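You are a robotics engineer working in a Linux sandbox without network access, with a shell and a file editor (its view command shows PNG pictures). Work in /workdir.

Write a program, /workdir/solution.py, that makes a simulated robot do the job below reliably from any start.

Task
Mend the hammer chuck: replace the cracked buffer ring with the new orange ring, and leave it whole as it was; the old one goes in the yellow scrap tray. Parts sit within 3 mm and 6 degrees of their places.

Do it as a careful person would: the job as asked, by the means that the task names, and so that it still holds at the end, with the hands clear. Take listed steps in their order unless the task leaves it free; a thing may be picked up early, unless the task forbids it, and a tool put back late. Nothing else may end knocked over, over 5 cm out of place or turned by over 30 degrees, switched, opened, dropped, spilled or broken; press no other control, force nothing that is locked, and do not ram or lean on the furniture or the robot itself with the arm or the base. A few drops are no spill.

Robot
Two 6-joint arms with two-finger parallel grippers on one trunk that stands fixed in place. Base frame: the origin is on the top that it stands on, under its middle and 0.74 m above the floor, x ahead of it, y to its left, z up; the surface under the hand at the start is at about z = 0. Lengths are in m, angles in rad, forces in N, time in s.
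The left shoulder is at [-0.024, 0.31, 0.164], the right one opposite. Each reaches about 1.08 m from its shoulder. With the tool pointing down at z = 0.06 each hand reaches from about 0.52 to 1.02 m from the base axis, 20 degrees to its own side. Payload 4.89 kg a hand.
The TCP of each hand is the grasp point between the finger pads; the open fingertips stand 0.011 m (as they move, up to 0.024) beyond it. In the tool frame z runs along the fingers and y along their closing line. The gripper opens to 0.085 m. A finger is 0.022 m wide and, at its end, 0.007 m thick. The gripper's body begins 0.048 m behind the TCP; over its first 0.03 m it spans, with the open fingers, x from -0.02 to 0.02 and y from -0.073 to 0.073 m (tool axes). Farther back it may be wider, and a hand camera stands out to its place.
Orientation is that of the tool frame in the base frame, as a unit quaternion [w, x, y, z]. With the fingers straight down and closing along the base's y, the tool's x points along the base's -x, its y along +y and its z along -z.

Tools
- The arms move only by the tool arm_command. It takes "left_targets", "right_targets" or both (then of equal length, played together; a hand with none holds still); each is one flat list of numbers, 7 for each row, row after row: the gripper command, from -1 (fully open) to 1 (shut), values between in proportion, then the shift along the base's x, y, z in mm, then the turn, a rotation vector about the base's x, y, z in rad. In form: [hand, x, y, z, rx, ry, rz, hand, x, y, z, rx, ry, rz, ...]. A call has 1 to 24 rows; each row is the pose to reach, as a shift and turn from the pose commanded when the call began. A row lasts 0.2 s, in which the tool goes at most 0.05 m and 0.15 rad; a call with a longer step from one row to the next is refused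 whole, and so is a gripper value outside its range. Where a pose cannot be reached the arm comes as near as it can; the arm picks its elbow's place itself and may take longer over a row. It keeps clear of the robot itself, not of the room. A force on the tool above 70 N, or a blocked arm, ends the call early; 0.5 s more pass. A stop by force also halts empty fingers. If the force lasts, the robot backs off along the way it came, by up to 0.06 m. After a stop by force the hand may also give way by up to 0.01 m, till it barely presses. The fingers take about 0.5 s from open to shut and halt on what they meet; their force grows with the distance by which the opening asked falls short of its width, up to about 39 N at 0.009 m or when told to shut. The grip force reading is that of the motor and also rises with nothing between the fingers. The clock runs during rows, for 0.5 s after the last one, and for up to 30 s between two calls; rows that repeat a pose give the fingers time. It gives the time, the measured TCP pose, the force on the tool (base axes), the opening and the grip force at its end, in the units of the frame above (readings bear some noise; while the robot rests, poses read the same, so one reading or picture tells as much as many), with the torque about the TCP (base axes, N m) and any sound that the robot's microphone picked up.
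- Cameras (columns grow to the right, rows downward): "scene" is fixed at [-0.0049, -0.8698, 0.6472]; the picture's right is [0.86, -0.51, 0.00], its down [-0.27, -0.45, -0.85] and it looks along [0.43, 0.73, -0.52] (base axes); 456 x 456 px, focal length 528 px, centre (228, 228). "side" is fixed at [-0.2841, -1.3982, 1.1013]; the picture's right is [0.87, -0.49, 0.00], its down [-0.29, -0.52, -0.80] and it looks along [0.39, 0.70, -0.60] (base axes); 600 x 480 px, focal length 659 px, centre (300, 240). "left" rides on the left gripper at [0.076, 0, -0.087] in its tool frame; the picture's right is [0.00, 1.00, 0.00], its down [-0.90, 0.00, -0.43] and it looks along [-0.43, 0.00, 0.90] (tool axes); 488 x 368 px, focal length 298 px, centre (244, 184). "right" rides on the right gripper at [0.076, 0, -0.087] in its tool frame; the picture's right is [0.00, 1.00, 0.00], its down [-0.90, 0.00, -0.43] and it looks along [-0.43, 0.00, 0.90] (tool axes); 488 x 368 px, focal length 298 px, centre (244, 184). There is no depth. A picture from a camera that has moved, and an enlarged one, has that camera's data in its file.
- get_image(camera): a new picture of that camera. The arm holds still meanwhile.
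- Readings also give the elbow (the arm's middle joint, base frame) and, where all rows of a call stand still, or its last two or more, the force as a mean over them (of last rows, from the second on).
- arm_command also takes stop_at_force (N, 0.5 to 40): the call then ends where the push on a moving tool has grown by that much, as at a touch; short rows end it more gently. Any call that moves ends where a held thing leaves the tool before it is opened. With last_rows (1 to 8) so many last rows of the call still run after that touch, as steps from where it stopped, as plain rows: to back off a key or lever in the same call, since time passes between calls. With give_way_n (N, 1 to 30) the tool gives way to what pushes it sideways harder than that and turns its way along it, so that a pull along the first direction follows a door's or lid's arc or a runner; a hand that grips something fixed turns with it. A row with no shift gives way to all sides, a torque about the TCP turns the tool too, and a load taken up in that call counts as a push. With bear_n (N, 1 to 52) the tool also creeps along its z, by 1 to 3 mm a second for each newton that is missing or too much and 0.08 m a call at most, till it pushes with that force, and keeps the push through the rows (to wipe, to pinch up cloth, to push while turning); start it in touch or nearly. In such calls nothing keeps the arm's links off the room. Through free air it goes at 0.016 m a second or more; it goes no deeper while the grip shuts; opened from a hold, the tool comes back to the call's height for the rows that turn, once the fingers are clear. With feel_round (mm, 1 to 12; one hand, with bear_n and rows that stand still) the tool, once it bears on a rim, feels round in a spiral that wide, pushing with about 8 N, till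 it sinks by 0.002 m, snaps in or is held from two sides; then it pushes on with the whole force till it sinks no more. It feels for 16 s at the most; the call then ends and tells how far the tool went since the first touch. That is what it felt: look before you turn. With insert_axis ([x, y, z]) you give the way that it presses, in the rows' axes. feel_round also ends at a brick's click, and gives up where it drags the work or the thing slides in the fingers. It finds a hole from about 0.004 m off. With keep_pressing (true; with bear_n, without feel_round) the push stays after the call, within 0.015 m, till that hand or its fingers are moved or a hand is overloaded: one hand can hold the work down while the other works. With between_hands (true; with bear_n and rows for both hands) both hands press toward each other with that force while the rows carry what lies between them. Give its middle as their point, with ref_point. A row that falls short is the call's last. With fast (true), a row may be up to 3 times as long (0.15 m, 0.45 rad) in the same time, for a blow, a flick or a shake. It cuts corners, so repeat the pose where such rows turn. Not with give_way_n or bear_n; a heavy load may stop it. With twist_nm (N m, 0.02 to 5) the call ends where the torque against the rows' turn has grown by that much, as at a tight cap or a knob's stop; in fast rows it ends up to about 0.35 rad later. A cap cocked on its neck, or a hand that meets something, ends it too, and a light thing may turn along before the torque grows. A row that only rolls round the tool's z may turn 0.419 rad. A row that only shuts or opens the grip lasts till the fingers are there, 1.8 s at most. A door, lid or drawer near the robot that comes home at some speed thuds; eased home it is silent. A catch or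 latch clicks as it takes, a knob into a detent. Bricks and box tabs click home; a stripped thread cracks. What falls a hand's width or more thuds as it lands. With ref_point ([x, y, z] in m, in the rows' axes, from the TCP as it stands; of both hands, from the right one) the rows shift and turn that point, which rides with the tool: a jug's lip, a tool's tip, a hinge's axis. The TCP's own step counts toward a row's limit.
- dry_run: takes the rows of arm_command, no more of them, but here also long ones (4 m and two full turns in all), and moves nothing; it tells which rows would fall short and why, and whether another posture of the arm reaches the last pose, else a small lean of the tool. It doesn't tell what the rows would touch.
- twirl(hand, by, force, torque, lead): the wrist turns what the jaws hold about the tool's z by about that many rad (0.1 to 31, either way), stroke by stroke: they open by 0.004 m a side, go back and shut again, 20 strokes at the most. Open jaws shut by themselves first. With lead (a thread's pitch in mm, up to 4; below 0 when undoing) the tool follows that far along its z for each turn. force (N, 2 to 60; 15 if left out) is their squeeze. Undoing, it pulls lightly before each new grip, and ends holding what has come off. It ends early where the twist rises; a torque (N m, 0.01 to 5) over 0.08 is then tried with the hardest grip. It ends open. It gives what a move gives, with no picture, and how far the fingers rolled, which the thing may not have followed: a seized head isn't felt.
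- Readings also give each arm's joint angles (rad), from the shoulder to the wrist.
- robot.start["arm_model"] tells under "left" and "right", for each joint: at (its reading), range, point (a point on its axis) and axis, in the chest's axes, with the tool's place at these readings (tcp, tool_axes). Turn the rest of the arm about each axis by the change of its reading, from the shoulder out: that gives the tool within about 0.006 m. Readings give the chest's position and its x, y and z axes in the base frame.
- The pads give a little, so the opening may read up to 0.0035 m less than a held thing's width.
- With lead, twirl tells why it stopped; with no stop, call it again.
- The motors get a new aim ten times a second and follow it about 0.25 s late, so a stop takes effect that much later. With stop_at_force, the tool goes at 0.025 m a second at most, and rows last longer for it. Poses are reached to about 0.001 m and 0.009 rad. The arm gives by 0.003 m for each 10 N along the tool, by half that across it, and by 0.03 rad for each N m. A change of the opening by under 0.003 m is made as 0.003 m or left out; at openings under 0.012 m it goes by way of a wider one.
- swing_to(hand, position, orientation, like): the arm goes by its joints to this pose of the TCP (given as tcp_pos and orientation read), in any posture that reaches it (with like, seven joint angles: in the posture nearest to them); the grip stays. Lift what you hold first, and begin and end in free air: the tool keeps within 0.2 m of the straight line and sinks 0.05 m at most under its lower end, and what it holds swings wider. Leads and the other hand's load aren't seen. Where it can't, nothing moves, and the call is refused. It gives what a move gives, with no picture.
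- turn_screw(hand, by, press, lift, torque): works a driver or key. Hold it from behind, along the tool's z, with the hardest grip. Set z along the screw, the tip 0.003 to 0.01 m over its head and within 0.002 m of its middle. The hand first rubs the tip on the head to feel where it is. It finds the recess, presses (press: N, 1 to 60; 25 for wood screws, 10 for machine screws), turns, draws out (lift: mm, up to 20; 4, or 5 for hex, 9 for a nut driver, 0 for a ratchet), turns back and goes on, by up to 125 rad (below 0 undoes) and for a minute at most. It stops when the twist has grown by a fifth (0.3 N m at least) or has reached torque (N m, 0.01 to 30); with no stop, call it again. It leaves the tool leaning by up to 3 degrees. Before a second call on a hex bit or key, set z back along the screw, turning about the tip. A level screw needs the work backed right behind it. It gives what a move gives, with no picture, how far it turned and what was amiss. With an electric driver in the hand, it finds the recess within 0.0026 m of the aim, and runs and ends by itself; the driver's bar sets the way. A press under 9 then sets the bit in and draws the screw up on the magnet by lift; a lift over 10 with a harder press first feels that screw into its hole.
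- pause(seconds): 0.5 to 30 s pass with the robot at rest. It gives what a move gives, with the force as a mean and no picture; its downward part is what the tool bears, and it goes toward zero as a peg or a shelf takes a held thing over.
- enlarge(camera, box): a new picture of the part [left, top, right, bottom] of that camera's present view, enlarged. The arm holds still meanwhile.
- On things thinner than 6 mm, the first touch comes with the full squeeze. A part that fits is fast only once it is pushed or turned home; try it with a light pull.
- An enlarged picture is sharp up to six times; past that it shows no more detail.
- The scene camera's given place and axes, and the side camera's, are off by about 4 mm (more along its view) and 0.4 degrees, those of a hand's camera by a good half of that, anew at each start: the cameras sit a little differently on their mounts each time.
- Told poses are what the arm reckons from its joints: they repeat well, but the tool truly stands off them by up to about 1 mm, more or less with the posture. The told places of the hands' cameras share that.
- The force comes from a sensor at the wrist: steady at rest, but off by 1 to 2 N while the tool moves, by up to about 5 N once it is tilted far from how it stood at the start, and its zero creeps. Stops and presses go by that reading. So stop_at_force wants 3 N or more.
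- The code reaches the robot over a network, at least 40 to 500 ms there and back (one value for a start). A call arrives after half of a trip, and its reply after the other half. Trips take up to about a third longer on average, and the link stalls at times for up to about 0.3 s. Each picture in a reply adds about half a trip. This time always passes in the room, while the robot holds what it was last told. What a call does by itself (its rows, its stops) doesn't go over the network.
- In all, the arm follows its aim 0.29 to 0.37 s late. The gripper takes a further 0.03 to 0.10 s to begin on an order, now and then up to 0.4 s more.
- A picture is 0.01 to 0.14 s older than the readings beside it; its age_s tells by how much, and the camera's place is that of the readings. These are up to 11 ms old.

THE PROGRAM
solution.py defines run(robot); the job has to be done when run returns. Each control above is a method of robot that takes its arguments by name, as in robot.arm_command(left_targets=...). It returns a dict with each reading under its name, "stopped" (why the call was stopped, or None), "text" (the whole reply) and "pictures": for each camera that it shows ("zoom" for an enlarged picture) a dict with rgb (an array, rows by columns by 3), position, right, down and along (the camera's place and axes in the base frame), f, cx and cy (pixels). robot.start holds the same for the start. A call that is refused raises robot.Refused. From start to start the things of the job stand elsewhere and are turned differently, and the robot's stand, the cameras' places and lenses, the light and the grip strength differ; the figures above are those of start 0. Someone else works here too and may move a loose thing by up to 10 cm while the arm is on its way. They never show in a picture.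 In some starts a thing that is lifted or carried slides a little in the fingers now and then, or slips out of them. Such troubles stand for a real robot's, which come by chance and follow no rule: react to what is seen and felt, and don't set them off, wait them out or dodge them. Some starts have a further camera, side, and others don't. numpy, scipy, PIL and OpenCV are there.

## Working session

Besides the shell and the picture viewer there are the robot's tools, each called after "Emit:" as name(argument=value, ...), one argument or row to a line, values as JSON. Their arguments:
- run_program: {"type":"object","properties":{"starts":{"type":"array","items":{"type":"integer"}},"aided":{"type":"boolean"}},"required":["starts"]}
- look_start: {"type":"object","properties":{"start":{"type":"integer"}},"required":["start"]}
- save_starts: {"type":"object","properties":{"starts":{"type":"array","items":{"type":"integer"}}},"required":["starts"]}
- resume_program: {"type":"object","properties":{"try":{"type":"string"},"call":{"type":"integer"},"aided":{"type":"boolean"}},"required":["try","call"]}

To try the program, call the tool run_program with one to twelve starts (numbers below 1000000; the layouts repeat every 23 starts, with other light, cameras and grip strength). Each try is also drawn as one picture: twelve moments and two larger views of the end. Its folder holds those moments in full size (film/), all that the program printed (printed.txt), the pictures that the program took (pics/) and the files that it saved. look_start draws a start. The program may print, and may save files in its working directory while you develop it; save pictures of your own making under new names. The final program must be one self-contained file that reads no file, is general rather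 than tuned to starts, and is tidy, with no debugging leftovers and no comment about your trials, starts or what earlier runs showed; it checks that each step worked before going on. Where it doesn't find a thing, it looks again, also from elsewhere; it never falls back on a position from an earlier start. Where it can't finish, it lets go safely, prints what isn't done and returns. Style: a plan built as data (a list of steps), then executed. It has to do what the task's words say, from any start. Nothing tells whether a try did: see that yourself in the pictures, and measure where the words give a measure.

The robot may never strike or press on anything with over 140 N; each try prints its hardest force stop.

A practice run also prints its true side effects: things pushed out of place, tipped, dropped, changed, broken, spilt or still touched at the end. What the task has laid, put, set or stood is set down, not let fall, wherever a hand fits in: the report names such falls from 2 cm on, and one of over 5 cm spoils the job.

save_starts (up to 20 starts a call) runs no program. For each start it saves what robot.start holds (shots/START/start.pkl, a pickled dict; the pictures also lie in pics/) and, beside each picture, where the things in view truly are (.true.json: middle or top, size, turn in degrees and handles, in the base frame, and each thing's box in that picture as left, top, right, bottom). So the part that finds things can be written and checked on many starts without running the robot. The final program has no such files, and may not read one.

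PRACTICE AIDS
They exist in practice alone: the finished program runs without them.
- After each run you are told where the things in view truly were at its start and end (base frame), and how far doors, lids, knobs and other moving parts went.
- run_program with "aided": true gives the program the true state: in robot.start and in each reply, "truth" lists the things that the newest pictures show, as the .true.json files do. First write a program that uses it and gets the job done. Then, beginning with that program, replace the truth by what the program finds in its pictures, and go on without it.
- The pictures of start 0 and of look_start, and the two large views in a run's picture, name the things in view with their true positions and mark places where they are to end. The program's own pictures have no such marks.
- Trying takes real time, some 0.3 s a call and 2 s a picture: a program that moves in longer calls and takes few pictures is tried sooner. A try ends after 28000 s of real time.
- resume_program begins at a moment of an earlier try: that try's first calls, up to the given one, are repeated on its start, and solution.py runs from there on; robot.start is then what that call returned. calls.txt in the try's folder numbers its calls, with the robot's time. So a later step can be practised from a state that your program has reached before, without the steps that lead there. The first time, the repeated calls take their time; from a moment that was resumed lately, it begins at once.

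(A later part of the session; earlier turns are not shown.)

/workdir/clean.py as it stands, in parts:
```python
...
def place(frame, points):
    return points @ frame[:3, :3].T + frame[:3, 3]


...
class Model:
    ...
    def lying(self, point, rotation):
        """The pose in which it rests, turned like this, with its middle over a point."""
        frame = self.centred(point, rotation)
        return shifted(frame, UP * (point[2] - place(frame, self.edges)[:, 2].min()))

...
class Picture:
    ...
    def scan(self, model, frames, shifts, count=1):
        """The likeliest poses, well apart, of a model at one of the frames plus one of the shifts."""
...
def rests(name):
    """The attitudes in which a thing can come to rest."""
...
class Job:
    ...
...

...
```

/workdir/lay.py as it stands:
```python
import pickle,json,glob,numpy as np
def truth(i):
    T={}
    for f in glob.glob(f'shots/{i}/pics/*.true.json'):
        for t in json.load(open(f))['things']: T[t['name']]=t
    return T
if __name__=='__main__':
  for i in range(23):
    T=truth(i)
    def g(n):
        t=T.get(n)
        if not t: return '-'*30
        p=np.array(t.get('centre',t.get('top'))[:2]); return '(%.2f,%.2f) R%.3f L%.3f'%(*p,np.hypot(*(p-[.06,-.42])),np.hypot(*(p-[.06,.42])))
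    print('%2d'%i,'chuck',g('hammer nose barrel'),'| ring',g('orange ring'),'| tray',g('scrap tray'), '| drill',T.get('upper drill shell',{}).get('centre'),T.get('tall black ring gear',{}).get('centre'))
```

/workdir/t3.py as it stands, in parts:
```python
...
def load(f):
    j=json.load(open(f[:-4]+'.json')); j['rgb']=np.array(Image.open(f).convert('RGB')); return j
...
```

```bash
        wrist = frame[:3, 3] - self.WRIST * frame[:3, 2] - self.shoulder
        radius = np.hypot(*wrist[:2])
        heading = np.arctan2(wrist[1], wrist[0]) - self.sign * np.arcsin(self.OFFSET / max(radius, self.OFFSET))
        across = np.array([-np.sin(heading), np.cos(heading), 0])
        end = wrist - self.sign * self.OFFSET * across - self.LINK * unit(np.cross(frame[:3, 2], across))
        return heading, np.linalg.norm(end), radius

    def reaches(self, frame):
        heading, span, radius = self.posture(frame)
        return (not self.folded and radius > 0.21 and self.SPAN[0] < span < self.SPAN[1]
                and self.headings[0] <= heading <= self.headings[1]
                and abs(wrap(yaw_and_tilt(frame)[0] - heading)) < 2.8)

    def over(self, frame, height=TRAVEL_HEIGHT):
        """The upright pose at a height over this one, or as near to it as the arm reaches."""
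        out = (frame[:3, 3] - self.shoulder) * [1, 1, 0]
        farthest = np.hypot(self.OFFSET, self.LINK + np.sqrt(
            (self.SPAN[1] - 0.002) ** 2 - (height + self.WRIST - self.shoulder[2]) ** 2))
        position = self.shoulder + unit(out) * np.clip(np.linalg.norm(out), 0.23, farthest)
        return pose([*position[:2], height], attitude(yaw_and_tilt(frame)[0]))

    def arc(self, start, goal, step):
        """Poses from start to goal, round the shoulder and without winding the wrist up."""
        def polar(frame):
            x, y, _ = frame[:3, 3] - self.shoulder
            heading, (yaw, tilt) = self.posture(frame)[0], yaw_and_tilt(frame)
            return np.array([np.arctan2(y, x), np.hypot(x, y), frame[2, 3], heading + wrap(yaw - heading), *tilt])

        first, last = polar(start), polar(goal)
        change = last - first
        length = np.linalg.norm(change[:3] * [max(first[1], last[1]), 1, 1])
        count = int(max(length / step, (abs(change[3]) + np.linalg.norm(change[4:])) / 0.12)) + 1
        return [pose([*(self.shoulder[:2] + radius * np.array([np.cos(bearing), np.sin(bearing)])), z],
                     attitude(yaw, tilt=tilt))
                for bearing, radius, z, yaw, *tilt in np.linspace(first, last, count + 1)[1:]]

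    def route(self, goal):
        """Up, across at a safe height, and down to the goal."""
        height = max(self.tool[2, 3], goal[2, 3], TRAVEL_HEIGHT)
        corners = [self.tool, self.over(self.tool, height), self.over(goal, height), goal]
        return [frame for ends in zip(corners, corners[1:]) for frame in self.arc(*ends, 0.03)]

    def rows(self, frames):
        start, hand = self.tool, float(np.clip(1 - 2 * self.opening / WIDE_OPEN, -1, 1))
        rows = [[hand, *(1000 * (frame[:3, 3] - start[:3, 3])),
                 *Rotation.from_matrix(frame[:3, :3] @ start[:3, :3].T).as_rotvec()] for frame in frames]
        return {f"{self.side}_targets": [float(value) for row in rows for value in row]}

    def can_go(self, goal, then=()):
        """Whether the robot itself finds the way to a goal, and the poses after it, within reach."""
        route = self.route(goal)
        frames = route[::-(len(route) // 16 + 1)][::-1] + list(then)
        try:
            return "fall short" not in self.robot.dry_run(**self.rows(frames))["text"]
        except self.robot.Refused:
            return False

    def follow(self, frames, **options):
        """Move through the poses; tells whether a touch ended the move."""
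        for first in range(0, len(frames), 22):
            leg = frames[first:first + 22]
            try:
                self.reading = self.robot.arm_command(**self.rows(leg + leg[-1:]), **options)
            except self.robot.Refused as refusal:
                raise Trouble(f"the move was refused: {refusal}") from refusal
            reason = self.reading["stopped"]
            if reason and "left the tool" in reason:
                raise Slipped("it slipped out of the fingers")
            if reason and "stop_at_force" in options and "force" in reason:
                return True
            if reason:
                raise Trouble(reason)
        return False

    def glide(self, goal, step=0.015):
        self.follow(self.arc(self.tool, goal, step))

    def feel(self, goal, force, step=0.004):
        """Move slowly; tells whether a touch of this force came before the goal."""
        return self.follow(self.arc(self.tool, goal, step), stop_at_force=force)

    def travel(self, goal):
        self.follow(self.route(goal))
        if np.linalg.norm(self.tool[:3, 3] - goal[:3, 3]) > 0.01:
            raise Trouble(f"the {self.side} arm fell short")

    def rise(self, height=TRAVEL_HEIGHT):
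        """Straight up for as far as the arm reaches, then upright to this height."""
        lifts = np.arange(height - self.tool[2, 3], 0, -0.01)
        lifted = [frame for frame in (shifted(self.tool, UP * lift) for lift in lifts) if self.reaches(frame)]
        for goal in lifted[:1] + [self.over(self.tool, max(height, self.tool[2, 3]))]:
            if not np.allclose(goal, self.tool, atol=0.005):
                self.glide(goal, 0.01)

    def jaws(self, opening):
        self.opening = opening
        self.follow([self.tool] * 2)

    def park(self):
        """Get out of the other arm's way."""
        if not self.folded:
            bearing, radius, height = self.PARKS[self.side]
            aside = self.sign * np.arcsin(self.OFFSET / radius)
            bearing = np.clip(bearing - aside, *self.headings) + aside
            position = self.shoulder + turn(UP * bearing) @ [radius, 0, 0]
            self.travel(pose([*position[:2], height], attitude(bearing)))
E
cat > src/c_job.py <<'E'


# ---------------------------------------------------------------- the job

YAWS = np.arange(-np.pi, np.pi, np.pi / 12)
WORK_AREA = lattice((0.26, 0.5, 0), 0.004) + [0.34, -0.27, 0]
LOOK_AHEAD = 0.05   # a held part no longer hides what is under it once the hand is this far beyond
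ATTEMPTS = 10


class Job:
    def __init__(self, robot):
        self.robot = robot
        self.arms = [Arm(robot, side) for side in ("right", "left")]
        self.arm = self.arms[1]         # the one at work
        self.parked = []
        self.fixed_cameras = [name for name in ("scene", "side") if name in robot.start["pictures"]]
        self.bench = Bench()
        self.stack = list(ASSEMBLED)    # what is known to be seated on the chuck, bottom first
        self.where = {}                 # pose of each thing's foot, as last known
        self.held = None                # the part in the hand
        self.hold = None                # its pose in the tool's axes

    # ------------------------------------------------------------ where things are

    def model(self, name):
        return model_of(tuple(self.stack) if name == "barrel" else (name,))

    def middle(self, name):
        return place(self.where[name], self.model(name).middle)

    def from_spindle(self, name):
        return np.linalg.norm((self.middle(name) - self.middle("barrel"))[:2])

    def on_spindle(self, name):
        return self.from_spindle(name) < 0.012

    def in_tray(self, point):
        return "tray" in self.where and all(np.abs(place(np.linalg.inv(self.where["tray"]), point)[:2]) < (0.05, 0.035))

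    def floor_under(self, point):
        return np.array([*point[:2], TRAY_FLOOR if self.in_tray(point) else 0])

    def has_arrived(self, name, goal):
        if goal == "spindle":
            return name in self.stack
        low = self.where[name][2, 3] < 0.02
        if goal == "tray":
            return low and self.in_tray(self.middle(name))
        return (low and self.where[name][2, 2] > 0.99 and self.from_spindle(name) > 0.095
                and not self.in_tray(self.middle(name)))

    def record(self, name, frame):
        if name == "barrel":
            for other in self.where.keys() - {name}:
                if self.on_spindle(other) if name in self.where else False:
                    self.where[other] = shifted(self.where[other], frame[:3, 3] - self.where[name][:3, 3])
            self.where.update({part: shifted(frame, UP * PARTS[part].seat) for part in self.stack})
            for arm in self.arms:
                arm.mind(frame[:3, 3])
        self.where[name] = frame

    def posts(self, *but):
        """Upright cylinders (x, y, radius, top) round everything known, but for the named things."""
        posts = [post for arm in self.arms for post in arm.posts()[:1 if arm is self.arm else 2]]
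        for name in self.where.keys() - {*but, self.held}:
            frame, part = self.where[name], PARTS[name]
            if name == "barrel":
                posts += [(*frame[:2, 3], *size) for size in ((0.06, 0.012), (0.04, 0.05), (0.015, part.height))]
            elif name == "tray":
                posts += [(*place(frame, np.array([x, y, 0]))[:2], 0.025, part.height)
                          for x in (-0.038, 0, 0.038) for y in (-0.023, 0.023)]
            else:
                points, middle = place(frame, self.model(name).edges), self.middle(name)
                posts.append((*middle[:2], np.linalg.norm((points - middle)[:, :2], axis=1).max(), points[:, 2].max()))
        return np.array(posts)

    # ------------------------------------------------------------ looking

    def mount_of(self, camera):
        mounts = [arm.mount for arm in self.arms if arm.side == camera and arm.mount is not None]
        return mounts[0] if mounts else np.eye(4)

    def picture(self, camera=None):
        camera = camera or self.arm.side
        picture = Picture(self.robot.get_image(camera=camera)["pictures"][camera], self.mount_of(camera))
        picture.camera = camera
        if camera not in self.fixed_cameras:
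            self.bench.note(picture)
        return picture

    def close_up(self, picture, model, frame, margin):
        """An enlarged picture of a model at this pose; the picture itself if that is out of view."""
        middle = place(frame, model.middle)
        pixels = picture.project(place(frame, model.edges))
        border = margin * picture.scale(middle)
        box = np.clip([pixels.min(0) - border, pixels.max(0) + border], 0, picture.size).astype(int)
        if (box[1] - box[0]).min() < 20:
            return picture
        reply = self.robot.enlarge(camera=picture.camera, box=box.ravel().tolist())
        return Picture(reply["pictures"]["zoom"], self.mount_of(picture.camera), picture.bench)

    def sight(self, name, picture, guess):
        """Measure a thing that lies within a finger's width of a guess."""
        model = self.model(name)
        zoom = self.close_up(picture, model, guess, 0.022)
        floor = place(guess, model.middle) * [1, 1, 0]
        frames = zoom.scan(model, [model.lying(floor, rest) for rest in rests(name)], lattice((0.024, 0.024, 0), 0.0015))
        if not frames:
            return None
        lies_flat = name != "tray" and abs(frames[0][2, 2]) > 0.9
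        best = zoom.fit(model, frames[0], () if lies_flat else [UP])
        if name not in ("barrel", "tray") and best.shape < 0.72:
            tilts = [turn(0.3 * np.array([np.cos(a), np.sin(a), 0])) @ best.frame[:3, :3] for a in YAWS[::4]]
            fits = [zoom.fit(model, model.lying(place(best.frame, model.middle) * [1, 1, 0], tilt),
                             best.frame[:3, :2].T) for tilt in tilts]
            best = max([fit for fit in fits if fit.shape > best.shape + 0.06] or [best], key=lambda fit: fit.score)
        return best if best.shape > 0.5 and best.colour > 0.4 else None

    def settled(self, name, sighting):
        """The sighted pose, moved along the line of sight onto the floor if it is about that low;
        None if the thing cannot be at such a height, and so is something of another size."""
        model, eye = self.model(name), sighting.eye[:3, 3]
        middle = place(sighting.frame, model.middle)
        floor = self.floor_under(middle) if name != "tray" else middle * [1, 1, 0]
        height = sighting.frame[2, 3] - model.lying(floor, sighting.frame[:3, :3])[2, 3]
        distance = np.linalg.norm(middle - eye)
        doubt = 0.003 + 0.06 * distance ** 2
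        if abs(height) < doubt * (2 if name in ("barrel", "tray") else 1):
            return shifted(sighting.frame, (middle - eye) * height / (eye[2] - middle[2]))
        return sighting.frame if 0 < height < 0.035 and name not in ("barrel", "tray") else None

    def spot(self, name, picture, guess):
        sighting = self.sight(name, picture, guess)
        frame = sighting and self.settled(name, sighting)
        if frame is not None:
            self.record(name, frame)
        return frame is not None

    def spot_anywhere(self, name, picture):
        model = self.model(name)
        frames = [model.lying(np.zeros(3), rest) for rest in rests(name)]
        return any(self.spot(name, picture, guess) for guess in picture.scan(model, frames, WORK_AREA, count=3))

    def spot_on_spindle(self, name, picture):
        """Find how high on the spindle a part sits, and count it to the stack if it is seated."""
        part = PARTS[name]
        if name in self.stack:
            self.stack.remove(name)
        under = model_of(tuple(self.stack), (name,))
        whole = model_of((*self.stack, name))
        zoom = self.close_up(picture, whole, self.where["barrel"], 0.012)
        guesses = zoom.scan(whole, [self.where["barrel"]], lattice((0.015, 0.015, 0), 0.001))
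        chuck = guesses and zoom.fit(under if name != "dust cap" else whole, guesses[0])
        if not chuck or chuck.shape < 0.45 or self.settled("barrel", chuck) is None:
            return False
        self.record("barrel", self.settled("barrel", chuck))
        model = model_of((name,), ("barrel",))
        heights = np.arange(part.seat - 0.012, PARTS["barrel"].height + 0.003, 0.001)
        guesses = zoom.scan(model, [chuck.frame], heights[:, None] * UP)
        seen = guesses and zoom.fit(model, guesses[0], slide=UP)
        if not seen or seen.shape < 0.45 or seen.colour < 0.4:
            return False
        height = seen.frame[2, 3] - chuck.frame[2, 3]
        self.where[name] = shifted(self.where["barrel"], UP * height)
        if abs(height - part.seat) < 0.003:
            self.stack.append(name)
            self.where[name] = shifted(self.where["barrel"], UP * part.seat)
        return True

    def measure(self, name):
        """Measure a thing from where the hand is; tells whether it is in view."""
        picture = self.picture()
        if name != "barrel" and self.on_spindle(name):
            if self.spot_on_spindle(name, picture):
                return True
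        elif self.spot(name, picture, self.where[name]):
            return True
        return self.spot_anywhere(name, picture)

    def lookouts(self):
        """Bring the hand camera to one place after another from which it overlooks the bench."""
        for y, yaw in ((-0.12, -1.2), (-0.3, 0.0), (-0.5, 0.0), (-0.1, 0.3), (-0.4, -1.6), (-0.3, 1.2)):
            frame = self.arm.over(pose([0.36, y, 0], attitude(yaw)), SURVEY_HEIGHT)
            if self.arm.reaches(frame) and self.arm.can_go(frame):
                self.arm.travel(frame)
                yield self.picture()

    def search(self, name):
        """Look for a thing with every camera, and from elsewhere."""
        if any(self.spot_anywhere(name, self.picture(camera)) for camera in self.fixed_cameras):
            return
        for arm in self.by_turn() if self.held is None and "barrel" in self.where else [self.arm]:
            if arm is not self.arm:
                self.take_over(arm)
            if any(self.spot_anywhere(name, picture) for picture in self.lookouts()):
                return
        raise Trouble(f"the {name} is nowhere to be seen")

    def locate(self, name):
        """Measure a thing, and search for it if it is not in view."""
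        if self.measure(name):
            return
        if name != "barrel" and self.on_spindle(name):
            before = self.middle("barrel")
            self.locate("barrel")
            if np.linalg.norm(self.middle("barrel") - before) > 0.005:
                return
        self.search(name)

    def calibrate(self, name):
        """Find how the hand camera sits on its mount, from views of one thing from all round."""
        arm, model, views = self.arm, self.model(name), []
        heading = arm.posture(arm.tool)[0]
        for offset, beyond in ((0, 0), (-1.1, 0.05), (-2.3, 0), (1.1, 0.05), (2.3, 0)):
            frame = arm.over(pose(self.middle(name) + turn(UP * (heading + offset)) @ [beyond, 0, 0],
                                  attitude(heading + offset)))
            if arm.reaches(frame) and clearance([frame], arm.opening, self.posts()) > 0.01 and arm.can_go(frame):
                arm.travel(frame)
                views.append(self.sight(name, self.picture(), self.where[name]))
        views = [view for view in views if view]
        if len(views) < 2:
            raise Trouble(f"the {name} could not be seen from several sides")
        seen = [place(np.linalg.inv(view.eye) @ view.frame, model.middle) for view in views]

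        def misses(x):
            mount = pose(x[:3], turn(x[3:6]))
            return [point - place(np.linalg.inv(view.eye @ mount), x[6:]) for view, point in zip(views, seen)]

        def weighted(x):
            sideways = [(miss - 0.8 * unit(point) * (miss @ unit(point))) / 0.0003 for miss, point in zip(misses(x), seen)]
            return np.r_[np.ravel(sideways), x[:3] / 0.003, x[3:6] / 0.005, (x[8] - self.middle(name)[2]) / 0.0007]

        solution = least_squares(weighted, np.r_[np.zeros(6), self.middle(name)], loss="soft_l1", x_scale=1e-3).x
        if np.abs(weighted(solution)[:-7]).max() > 5:
            raise Trouble(f"the {name} moved while it was measured")
        arm.mount = pose(solution[:3], turn(solution[3:6]))

    def look_in_hand(self, picture):
        """Measure how the part sits between the fingers."""
        model, tool = self.model(self.held), self.arm.tool
        expected = tool @ self.hold
        zoom = self.close_up(picture, model, expected, 0.012)
        frames = [model.centred(place(expected, model.middle), turn(tilt * tool[:3, 1]) @ expected[:3, :3])
                  for tilt in (0, -0.15, 0.15, -0.35, 0.35)]
        guesses = zoom.scan(model, frames, (lattice((0.01, 0, 0.012), 0.001) + [0, 0, 0.003]) @ tool[:3, :3].T)
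        seen = guesses and zoom.fit(model, guesses[0], [tool[:3, 1]])
        if not seen or seen.shape < 0.4 or seen.colour < 0.35:
            raise Trouble("it is not to be seen between the fingers")
        self.hold = np.linalg.inv(tool) @ seen.frame

    # ------------------------------------------------------------ choosing how to stand

    def upright_lean(self):
        """The lean of the tool at which the held part stands upright."""
        return wrap(np.pi - np.arctan2(self.hold[0, 2], self.hold[2, 2]))

    def grips(self, name):
        """Tool poses that grip a part, each with a cost."""
        part, frame = PARTS[name], self.where[name]
        axis, floor = frame[:3, 2], self.floor_under(frame[:3, 3])[2]
        pads = place(frame, UP * (part.depth - PAD)) if axis[2] > 0.9 else self.middle(name)
        if self.on_spindle(name):
            stances = [(yaw, 0) for yaw in YAWS]
        elif axis[2] > 0.99:
            stances = [(yaw, lean) for yaw in YAWS for lean in (0, -0.15, 0.15, -0.3, 0.3, 0.5)]
        elif axis[2] < -0.99:
            stances = [(yaw, LEAN_RANGE[1] - 0.01) for yaw in YAWS]
        else:
            slant, towards = np.arccos(axis[2]), np.arctan2(axis[1], axis[0])
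            need = slant if slant < 1.6 else slant - np.pi / 2
            stances = [(yaw, lean) for yaw, sign in ((towards, -1), (towards + np.pi, 1))
                       for lean in np.r_[0, np.linspace(LEAN_RANGE[0] + 0.01, LEAN_RANGE[1] - 0.01, 9)]
                       if LEAN_RANGE[0] < lean + sign * need < LEAN_RANGE[1]]
        rotations = [(attitude(yaw, lean), 3 * (lean != 0) + 4 * abs(lean)) for yaw, lean in stances]
        return [(off_the_floor(pose(pads - PAD * rotation[:, 2], rotation), floor), cost) for rotation, cost in rotations]

    def lowered(self, name, point, rotation):
        """The tool pose, turned like this, at which the held part rests on a point."""
        hold = self.hold if self.held else pose(UP * PARTS[name].depth, DOWN)
        frame = self.model(name).lying(point, rotation @ hold[:3, :3])
        return off_the_floor(frame @ np.linalg.inv(hold), point[2])

    def settings(self, name, point):
        """Tool poses that set the held part on the bench: upright, or else a quarter turn nearer to that."""
        leans = [self.upright_lean() + quarter * np.pi / 2 for quarter in (0, 1, -1)]
        lean = np.clip(min(leans, key=lambda lean: abs(lean - np.clip(lean, *LEAN_RANGE))), *LEAN_RANGE)
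        return [(self.lowered(name, point, attitude(yaw, lean)), 0) for yaw in YAWS]

    def deliveries(self, name, goal, arm):
        """Tool poses that bring a part onto its seat on the spindle, or onto the tray's floor."""
        if goal == "spindle":
            seat = self.where["barrel"][:3, 3] + UP * (PARTS[name].seat + PARTS[name].depth)
            return [(pose(seat, attitude(yaw)), 0) for yaw in YAWS]
        tray = self.where["tray"]
        lengthwise = np.arctan2(tray[1, 0], tray[0, 0])
        across = unit(np.cross(tray[:3, 3] - arm.shoulder, UP))
        return [(self.lowered(name, self.floor_under(tray[:3, 3]), attitude(lengthwise + side, tilt=tilt * across)),
                 10 * abs(tilt)) for side in (-np.pi / 2, np.pi / 2) for tilt in np.arange(-6, 7) * 0.06]

    def ways(self, arm, name, options, into=None):
        """For the options that an arm can take, the best first: where to look from, and the way down."""
        onto_spindle = into == "barrel" or into is None and self.held is None and self.on_spindle(name)
        known = self.posts(name, into, *(self.stack if onto_spindle else ()))
        strangers = self.bench.strangers(self.posts())
        opening = 2 * PARTS[name].radius + 0.014
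        present = yaw_and_tilt(arm.tool)[0]
        ways = []
        for low, cost in options:
            above = shifted(low, UP * (TRAVEL_HEIGHT - low[2, 3] if onto_spindle else 0.05))
            if not (arm.reaches(low) and arm.reaches(above)):
                continue
            hover, yaw = arm.over(low), yaw_and_tilt(low)[0]
            wanted = shifted(pose([*low[:2, 3], TRAVEL_HEIGHT], hover[:3, :3]), -hover[:3, 0] * LOOK_AHEAD * bool(self.held))
            view = arm.over(wanted)
            gap = clearance([low, above, (above + hover) / 2, hover, view], opening, known)
            if gap > 0.001 and arm.reaches(hover) and arm.reaches(view):
                near = strangers[np.linalg.norm(strangers[:, :2] - low[:2, 3], axis=1) < 0.2]
                cost += (200 * max(0, 0.025 - gap) + 60 * np.clip(0.02 - clearance([low], opening, near), 0, 0.05)
                         + 50 * np.linalg.norm(view - wanted)
                         + 0.3 * abs(wrap(yaw - arm.posture(low)[0])) + 0.4 * abs(wrap(yaw - present)))
                ways.append((cost, view, [hover, above, low]))
        return [way[1:] for way in sorted(ways, key=lambda way: way[0])]

    def choose(self, name, options, into=None):
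        for view, way in self.ways(self.arm, name, options, into)[:25]:
            if self.arm.can_go(view, way):
                return view, way
        raise Trouble(f"the {self.arm.side} hand finds no way to get there")

    def approach(self, target, name, options, into=None):
        """Go over the target and measure it, again and again till it stays put. Gives the way down."""
        for _ in range(5):
            view, way = self.choose(name, options(), into)
            self.arm.travel(view)
            before = self.where[target]
            self.locate(target)
            shift = self.where[target][:3, 3] - before[:3, 3]
            turned = np.abs(self.where[target][:3, :3] - before[:3, :3]).max()
            if np.linalg.norm(shift) < 0.006 and turned < 0.06 and np.allclose(self.arm.tool, view, atol=0.02):
                if self.arm.mount is not None or self.held:
                    return [shifted(way[0], shift * [1, 1, 0])] + [shifted(frame, shift) for frame in way[1:]]
                self.calibrate("barrel" if self.on_spindle(target) else target)
        raise Trouble(f"the {target} could not be measured at rest")

    def free_spots(self, name, arms):
        """Bare places near the chuck, with room for the part and the fingers, that these arms reach."""
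        room = self.bench.room(self.posts(name)) - PARTS[name].radius
        distance = np.linalg.norm(self.bench.points - self.where["barrel"][:3, 3], axis=-1)
        usable = (room > 0.012) & (distance > 0.105)
        cost = (distance - 5 * np.minimum(room, 0.045))[usable]
        for point in self.bench.points[usable][np.argsort(cost)]:
            heights = [point + [x, y, z] for x, y in ((0.012, 0), (-0.012, 0), (0, -0.012)) for z in (0.02, 0.15)]
            if all(arm.reaches(pose(p, attitude(arm.posture(pose(p, DOWN))[0]))) for arm in arms for p in heights):
                yield point

    # ------------------------------------------------------------ handling

    def by_turn(self):
        return sorted((arm for arm in self.arms if not arm.folded), key=lambda arm: arm is not self.arm)

    def take_over(self, arm):
        """Let this arm work; the other one keeps out of its way."""
        for other in self.arms:
            if other is not arm and other not in self.parked:
                other.park()
        self.arm, self.parked = arm, [other for other in self.arms if other is not arm]

    def pick(self, name):
        arm, part = self.arm, PARTS[name]
        arm.jaws(2 * part.radius + 0.014)
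        hover, above, low = self.approach(name, name, lambda: self.grips(name))
        arm.glide(above)
        if arm.feel(low, 7) and arm.tool[2, 3] > low[2, 3] + 0.003:
            arm.rise()
            raise Trouble("the fingers met something on the way down")
        from_spindle = self.on_spindle(name)
        arm.jaws(part.grip)
        if name in self.stack:
            self.stack.remove(name)
        self.held, self.hold = name, np.linalg.inv(arm.tool) @ self.where[name]
        if arm.width < 2 * part.radius - 0.016:
            raise Slipped("the fingers closed on nothing")
        if from_spindle and arm.feel(shifted(arm.tool, UP * (above[2, 3] - arm.tool[2, 3])), 25):
            self.let_go()
            raise Trouble("it sticks on the spindle")
        arm.rise()
        self.look_in_hand(self.picture())

    def let_go(self, wider=0.012):
        """Open the fingers and lift them clear."""
        name, self.held = self.held, None
        self.where[name] = self.arm.tool @ self.hold
        self.arm.jaws(2 * PARTS[name].radius + wider)
        self.arm.rise()

    def lower(self, way, floor):
        """Go down a way till the held part rests, and let it go there."""
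        arm, (hover, above, low) = self.arm, way
        arm.glide(hover)
        if not arm.feel(above, 8, 0.005):
            arm.feel(off_the_floor(shifted(low, -UP * 0.005), floor - 0.002), 4, 0.002)
        if arm.tool[2, 3] > low[2, 3] + 0.008:
            arm.rise()
            raise Trouble("something lies where it was to be set down")
        self.let_go(0.012 if floor == 0 else 0.008)

    def set_aside(self, arms):
        name, tried = self.held, []
        for round_ in range(2):
            for point in self.free_spots(name, arms):
                if len(tried) < 6 * (round_ + 1) and all(np.linalg.norm(point - other) > 0.03 for other in tried):
                    tried.append(point)
                    try:
                        view, way = self.choose(name, self.settings(name, point))
                    except Trouble:
                        continue
                    self.arm.travel(view)
                    if self.bench.confirm(self.picture(), point, PARTS[name].radius + 0.01):
                        return self.lower(way, 0)
            list(self.lookouts())
        raise Trouble("there is no free place on the bench")

    def discard(self):
        name = self.held
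        way = self.approach("tray", name, lambda: self.deliveries(name, "tray", self.arm), "tray")
        self.lower(way, TRAY_FLOOR)

    def slide_on(self):
        arm, name, part = self.arm, self.held, PARTS[self.held]
        hover, _, low = self.approach("barrel", name, lambda: self.deliveries(name, "spindle", arm), "barrel")
        self.look_in_hand(self.picture())
        if abs(self.upright_lean()) > 0.14:
            raise Trouble("it sits crooked in the fingers")
        foot = low[:3, :3] @ (self.hold[:3, 3] * [1, 0, 1])

        def with_foot_at(height):
            return pose(self.where["barrel"][:3, 3] + UP * height - foot, low[:3, :3])

        def still_to_go():
            return arm.tool[2, 3] - with_foot_at(part.seat)[2, 3]

        arm.glide(shifted(with_foot_at(0), UP * (TRAVEL_HEIGHT + foot[2])))
        for _ in range(2):
            arm.glide(with_foot_at(PARTS["barrel"].height + 0.008))
        bottom = with_foot_at(part.seat - 0.002 - max(0, self.hold[2, 3] - part.depth))
        arm.feel(bottom, part.push, 0.003)
        if still_to_go() > 0.006 and not part.grip:
            arm.follow([arm.tool] * 2, bear_n=10, feel_round=3)
            arm.feel(shifted(arm.tool, UP * (bottom[2, 3] - arm.tool[2, 3])), part.push, 0.003)
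        if still_to_go() > 0.006:
            arm.rise()
            raise Trouble("it does not slide onto the spindle")
        self.let_go()

    def press_home(self, name):
        """Push a part that sits on the spindle down with both fingertips, till it snaps in."""
        arm, part = self.arm, PARTS[name]
        top = pose(self.where["barrel"][:3, 3] + UP * (part.seat + part.height + 0.024), arm.tool[:3, :3])
        arm.jaws(0.019)
        arm.glide(shifted(top, UP * 0.02))
        arm.feel(shifted(top, -UP * 0.016), part.snap, 0.002)
        snapped = "snap" in arm.reading["text"]
        arm.rise()
        arm.jaws(2 * part.radius + 0.014)
        return snapped

    def carry(self, name, goal):
        """Take a part one leg nearer to its goal: by way of the bench if one hand cannot do it all."""
        takers = [arm for arm in self.by_turn() if self.ways(arm, name, self.grips(name))]
        into = "barrel" if goal == "spindle" else goal
        bringers = [arm for arm in self.by_turn()
                    if goal == "bench" or self.ways(arm, name, self.deliveries(name, goal, arm), into)]
        if not takers or not bringers:
            raise Trouble("neither hand can get to it" if bringers else f"neither hand can get to the {goal}")
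        arm = ([arm for arm in takers if arm in bringers] + takers)[0]
        self.take_over(arm)
        self.pick(name)
        crooked = abs(self.upright_lean()) > (0.14 if goal == "spindle" else 0.4)
        if goal == "bench" or crooked or arm not in bringers:
            self.set_aside([arm] if arm in bringers else [arm, bringers[0]])
        elif goal == "tray":
            self.discard()
        else:
            self.slide_on()
            if PARTS[name].snap:
                self.press_home(name)

    def bring(self, name, goal):
        """Do one step of the plan, and see that it is done."""
        unsure = False
        for _ in range(ATTEMPTS):
            try:
                if self.held:
                    self.arm.rise()
                    self.set_aside([self.arm])
                if unsure:
                    self.locate(name)
                if self.has_arrived(name, goal):
                    return
                unsure = True
                self.carry(name, goal)
            except Trouble as trouble:
                print(f"{name}: {trouble}")
                if isinstance(trouble, Slipped) and self.held:
                    self.let_go()
        raise Trouble(f"the {name} could not be brought to the {goal}")

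    def survey(self):
        """Find the chuck, the new ring and the tray, and map the bench round them."""
        self.search("barrel")
        for name in ("orange ring", "tray"):
            any(self.spot_anywhere(name, self.picture(camera)) for camera in self.fixed_cameras)

        def reached(arm):
            return sum(weight * arm.reaches(pose(self.where[name][:3, 3] + UP * height, DOWN))
                       for name, height, weight in (("barrel", TRAVEL_HEIGHT, 3), ("orange ring", 0.02, 1), ("tray", 0.03, 1))
                       if name in self.where)

        self.take_over(max(self.arms, key=reached))
        for picture in islice(self.lookouts(), 3):
            for name in {"orange ring", "tray"} - self.where.keys():
                self.spot_anywhere(name, picture)
        for name in {"orange ring", "tray"} - self.where.keys():
            self.search(name)

    def finish(self):
        """Set down whatever is still held, and take the hand clear."""
        try:
            if self.held:
                self.arm.rise()
                self.set_aside([self.arm])
            self.arm.rise(SURVEY_HEIGHT)
        except Trouble as trouble:
            print(f"The hand could not be taken clear: {trouble}")


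def run(robot):
    job, steps = Job(robot), list(PLAN)
    try:
        job.survey()
        while steps:
            job.bring(*steps[0])
            steps.pop(0)
        print("The chuck is mended and the cracked ring lies in the scrap tray.")
    except Trouble as trouble:
        print(f"Stopped: {trouble}. Not done:", ", ".join(f"{name} to the {goal}" for name, goal in steps))
    job.finish()
E
sed -i 's/^from scipy.optimize import minimize/from scipy.optimize import least_squares, minimize/; s/^from functools import lru_cache/from functools import lru_cache\nfrom itertools import islice/' src/a_vision.py
cat > src/z_debug.py <<'E'


# ======== development harness (not part of the final program)
import time as _time, traceback as _tb, pickle as _pk
_LOG=open('log.txt','w'); _PICS=[]; _T={}
_TN={'barrel':'hammer nose barrel','dust cap':'black dust cap','grip sleeve':'grey grip sleeve','stop ring':'bronze stop ring','cracked ring':'cracked buffer ring','orange ring':'orange ring','tray':'yellow scrap tray'}
def _log(*a): _LOG.write(' '.join(str(x) for x in a)+'\n'); _LOG.flush()
def _f(v,k=1000): return '('+' '.join('%.1f'%(k*x) for x in v)+')'
class _Spy:
    def __init__(s,r): s._r=r; s.start=r.start; s.Refused=r.Refused; s.n=0; s.clock=0
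    def __getattr__(s,n):
        f=getattr(s._r,n)
        def g(**k):
            r=f(**k); s.n+=1; s.clock=r.get('clock',s.clock)
            for t in r.get('truth',[]): _T[t['name']]=t
            if n=='arm_command':
                h='left' if 'left_targets' in k else 'right'; heard=[l for l in r['text'].split('\n') if l.startswith('heard') or 'felt' in l or 'short' in l]
                _log('   #%d t%.0f'%(s.n,s.clock),h[0],_f(r[h+'_tcp_pos']),'F',r[h+'_force'],'w%.1f gf%.1f'%(1000*r[h+'_grip_width'],r[h+'_grip_force']),{a:b for a,b in k.items() if 'targ' not in a} or '',(r['stopped'] or '')[:90],heard or '')
            if n=='dry_run' and 'short' in r['text']: _log('   dry',r['text'][:200].replace('\n',' '))
            if n in('get_image','enlarge'): _log('   #%d'%s.n,n,k.get('camera'))
            return r
        return g
def _wrap(cls,name,show):
    f=getattr(cls,name)
    def g(self,*a,**k):
        t=_time.process_time()
        try: r=f(self,*a,**k)
        except Trouble as e:
            _log(name,[x for x in a if isinstance(x,str)],'TROUBLE',e); raise
        _log(name,[x for x in a if isinstance(x,str)],show(self,a,r),'%.1fs'%(_time.process_time()-t)); return r
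    setattr(cls,name,g)
def _err(job,n):
    t=_T.get(_TN[n])
    if n not in job.where: return 'unknown'
    m=place(job.where[n],model_of((n,)).middle)
    return _f(m)+' az%.2f'%job.where[n][2,2]+(' ERR'+_f(m-t['centre'])+' tilt%s'%t['tilt'] if t and 'centre' in t else '')
_wrap(Picture,'fit',lambda s,a,r:'%s shape %.2f col %.2f az%.3f'%(_f(r.frame[:3,3]),r.shape,r.colour,r.frame[2,2]))
for _n in('spot','spot_on_spindle','search'): _wrap(Job,_n,lambda s,a,r:'%s %s %s'%(r,_err(s,a[0]),len(s.stack)))
_wrap(Job,'look_in_hand',lambda s,a,r:'%s hold %s lean %.1f'%(s.held,_f(s.hold[:3,3]),np.degrees(s.upright_lean())))
_wrap(Job,'calibrate',lambda s,a,r:_f(s.arm.mount[:3,3])+_f(Rotation.from_matrix(s.arm.mount[:3,:3]).as_rotvec()))
_wrap(Job,'choose',lambda s,a,r:'%s yaw %.2f tilt %s'%(_f(r[1][2][:3,3]),yaw_and_tilt(r[1][2])[0],_f(yaw_and_tilt(r[1][2])[1],57.3)))
_wrap(Bench,'confirm',lambda s,a,r:r)
for _n in('bring','pick','press_home','take_over','slide_on','discard','set_aside'): _wrap(Job,_n,lambda s,a,r:(r,s.arm.side))
_fin=Job.finish
def _finish(s):
    _fin(s); cv2.imwrite('bench.png',255*s.bench.bare[::-1,::-1])
Job.finish=_finish
_run=run
def run(robot):
    spy=_Spy(robot)
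    for t in robot.start.get('truth',[]): _T[t['name']]=t
    try: _run(spy)
    except Exception:
        _log(_tb.format_exc()); print(_tb.format_exc()[-700:])
    print('calls',spy.n,'clock',spy.clock,'cpu %.0f'%_time.process_time())
E
cat > build.sh <<'E'
#!/bin/bash
cd /workdir; cat src/a_vision.py src/b_arm.py src/c_job.py > clean.py
if [ "$1" = final ]; then cp clean.py solution.py; else cat clean.py src/z_debug.py > solution.py; fi
python3 -c "import ast;ast.parse(open('/workdir/solution.py').read())"; wc -l solution.py
E
chmod +x build.sh; ./build.sh; python3 - <<'E'
import sys,pickle,time; sys.path.insert(0,'/workdir')
from clean import *
from lay import truth
class R: pass
for i in range(23):
    r=R(); r.start=pickle.load(open(f'shots/{i}/start.pkl','rb')); j=Job(r); T=truth(i); out=[]
    for n,tn in(('barrel','hammer nose barrel'),('orange ring','orange ring'),('tray','yellow scrap tray')):
        m=j.model(n); o=[]
        for cam in('scene','side'):
            p=Picture(r.start['pictures'][cam]); t=time.time(); g=p.scan(m,[m.lying(np.zeros(3),x) for x in rests(n)],WORK_AREA,3)
            e=[np.linalg.norm(place(f,m.middle)[:2]-T[tn]['centre'][:2]) for f in g]
            o.append('%d:%.0f'%(np.argmin(e),1e3*min(e)) if e and min(e)<.03 else '-')
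        out.append(n+' '+' '.join(o)+' %.1fs'%(time.time()-t))
    print(i,[a.folded for a in j.arms],out)
E
```

```text
1192 solution.py
0 [np.False_, np.False_] ['barrel 0:11 0:7 0.2s', 'orange ring 0:11 0:6 0.2s', 'tray 0:5 0:9 0.6s']
1 [np.True_, np.False_] ['barrel 0:9 0:4 0.3s', 'orange ring 0:7 0:3 0.2s', 'tray 0:7 0:6 0.5s']
2 [np.False_, np.False_] ['barrel 0:5 0:11 0.4s', 'orange ring 0:11 0:8 0.2s', 'tray 0:8 0:9 0.5s']Traceback (most recent call last):
  File "<stdin>", line 11, in <module>
KeyError: 'yellow scrap tray'
```

```bash
cd /workdir && wc -l src/* ; cat > t5.py <<'E'
import sys,pickle,time; sys.path.insert(0,'/workdir')
from clean import *
from lay import truth
class R: pass
for i in range(23):
    r=R(); r.start=pickle.load(open(f'shots/{i}/start.pkl','rb')); j=Job(r); T=truth(i); out=[]
    for n,tn in(('barrel','hammer nose barrel'),('orange ring','orange ring'),('tray','scrap tray')):
        m=j.model(n); o=[]
        for cam in('scene','side'):
            p=Picture(r.start['pictures'][cam]); g=p.scan(m,[m.lying(np.zeros(3),x) for x in rests(n)],WORK_AREA,3)
            e=[np.linalg.norm(place(f,m.middle)[:2]-T[tn].get('centre',T[tn].get('top'))[:2]) for f in g]
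            o.append('%d:%.0f'%(np.argmin(e),1e3*min(e)) if e and min(e)<.03 else '-')
        out.append(' '.join(o))
    print(i,[int(a.folded) for a in j.arms],out,T['scrap tray']['yaw'])
E
python3 t5.py
```

```text
  339 src/a_vision.py
  250 src/b_arm.py
  548 src/c_job.py
   55 src/z_debug.py
 1192 total
0 [0, 0] ['0:11 0:7', '0:11 0:6', '0:5 0:9'] -90.0
1 [1, 0] ['0:9 0:4', '0:7 0:3', '0:7 0:6'] -90.0
2 [0, 0] ['0:5 0:11', '0:11 0:8', '0:8 0:9'] -90.0
3 [0, 0] ['0:5 0:11', '0:4 0:9', '- 0:13'] -174.0
4 [1, 0] ['0:9 0:5', '0:7 0:2', '0:15 0:26'] -90.0
5 [0, 0] ['0:8 0:7', '0:10 0:8', '0:4 0:11'] -90.0
6 [0, 0] ['0:5 0:5', '0:6 0:8', '0:7 0:5'] -132.0
7 [0, 0] ['0:4 0:2', '0:4 0:3', '0:6 0:17'] 156.0
8 [0, 0] ['0:1 0:1', '0:4 0:4', '0:4 0:4'] -9.0
9 [0, 0] ['0:19 0:6', '1:9 0:10', '2:17 0:7'] -90.0
10 [0, 0] ['0:12 0:4', '0:11 0:3', '0:11 0:1'] -90.0
11 [0, 0] ['0:2 0:2', '0:3 0:3', '0:2 0:2'] 156.0
12 [0, 0] ['0:6 0:6', '0:13 0:7', '0:4 0:4'] -90.0
13 [0, 0] ['0:20 0:4', '2:9 1:8', '0:16 0:1'] 31.0
14 [0, 0] ['0:9 0:1', '0:9 0:0', '0:7 0:4'] -90.0
15 [0, 0] ['0:1 0:6', '0:2 0:5', '0:2 0:7'] -90.0
16 [0, 0] ['0:7 0:3', '0:4 0:2', '0:6 0:2'] -90.0
17 [0, 0] ['0:5 0:6', '0:7 0:1', '1:7 0:4'] 163.0
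18 [0, 0] ['0:4 0:9', '0:3 0:9', '0:5 0:9'] 25.0
19 [0, 0] ['0:4 0:3', '0:4 0:6', '0:2 0:5'] -90.0
20 [0, 0] ['0:4 0:9', '0:6 0:7', '0:1 0:8'] -90.0
21 [0, 0] ['0:15 0:6', '0:10 0:2', '0:11 0:5'] 12.0
22 [0, 0] ['0:9 0:1', '0:1 0:6', '0:7 0:3'] 147.0
```

Emit:
run_program(
  starts=[0],
  aided=true,
)

```text
start 0: the program ran to its end; ended at 587 s after 319 calls; force stops 0; side effects: none; picture: runs/012_start0/film.png
truly, at the start (base frame, m): hammer nose barrel middle [0.394, -0.145, 0.064], turned -63.0 degrees; orange ring middle [0.321, -0.308, 0.007], turned 14.0 degrees; grey grip sleeve middle [0.394, -0.145, 0.083], turned -63.0 degrees; black dust cap middle [0.394, -0.145, 0.12], turned -63.0 degrees; scrap tray top [0.471, -0.37, 0.004], turned -90.0 degrees; hammer chuck leaflet middle [0.64, -0.2, 0.133], turned -93.0 degrees; gearbox end cover middle [0.503, -0.6, 0.008], turned -90.0 degrees; short bronze ring gear middle [0.416, -0.6, 0.007], turned -90.0 degrees; yellow scrap tray middle [0.471, -0.37, 0.015], turned -90.0 degrees; upper drill shell middle [0.392, 0.118, 0.012], turned -90.0 degrees; tall black ring gear middle [0.326, -0.6, 0.01], turned -90.0 degrees; large ball bearing middle [0.426, -0.73, 0.005], turned -90.0 degrees; gearbox housing middle [0.336, -0.72, 0.038], turned -90.0 degrees; grey terminal block middle [0.491, 0.215, 0.015], turned -90.0 degrees; drill battery middle [0.259, 0.165, 0.024], turned -90.0 degrees; green control board middle [0.491, 0.275, 0.016], turned -90.0 degrees
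truly, at the end (base frame, m): hammer nose barrel middle [0.393, -0.145, 0.064], turned -63.0 degrees; orange ring middle [0.393, -0.145, 0.069], turned 15.0 degrees; grey grip sleeve middle [0.393, -0.146, 0.083], turned -63.0 degrees; black dust cap middle [0.393, -0.145, 0.12], turned -66.0 degrees; cracked buffer ring middle [0.469, -0.371, 0.011], turned 26.0 degrees; scrap tray top [0.471, -0.37, 0.004], turned -90.0 degrees; hammer chuck leaflet middle [0.64, -0.2, 0.133], turned -93.0 degrees; green control board middle [0.491, 0.275, 0.016], turned -90.0 degrees; grey terminal block middle [0.491, 0.215, 0.015], turned -90.0 degrees; lower drill shell middle [0.337, 0.316, 0.018], turned -90.0 degrees; cordless drill leaflet middle [0.637, 0.345, 0.133], turned -90.0 degrees; blue capacitor middle [0.491, 0.33, 0.015], turned -90.0 degrees; upper drill shell middle [0.392, 0.118, 0.012], turned -90.0 degrees; drill battery middle [0.259, 0.165, 0.024], turned -90.0 degrees; drill motor middle [0.494, 0.41, 0.018], turned -90.0 degrees; yellow scrap tray middle [0.471, -0.37, 0.015], turned -90.0 degrees
orange ring: it is not to be seen between the fingers
dust cap: it slipped out of the fingers
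The chuck is mended and the cracked ring lies in the scrap tray.
calls 319 clock 587.3 cpu 16
```

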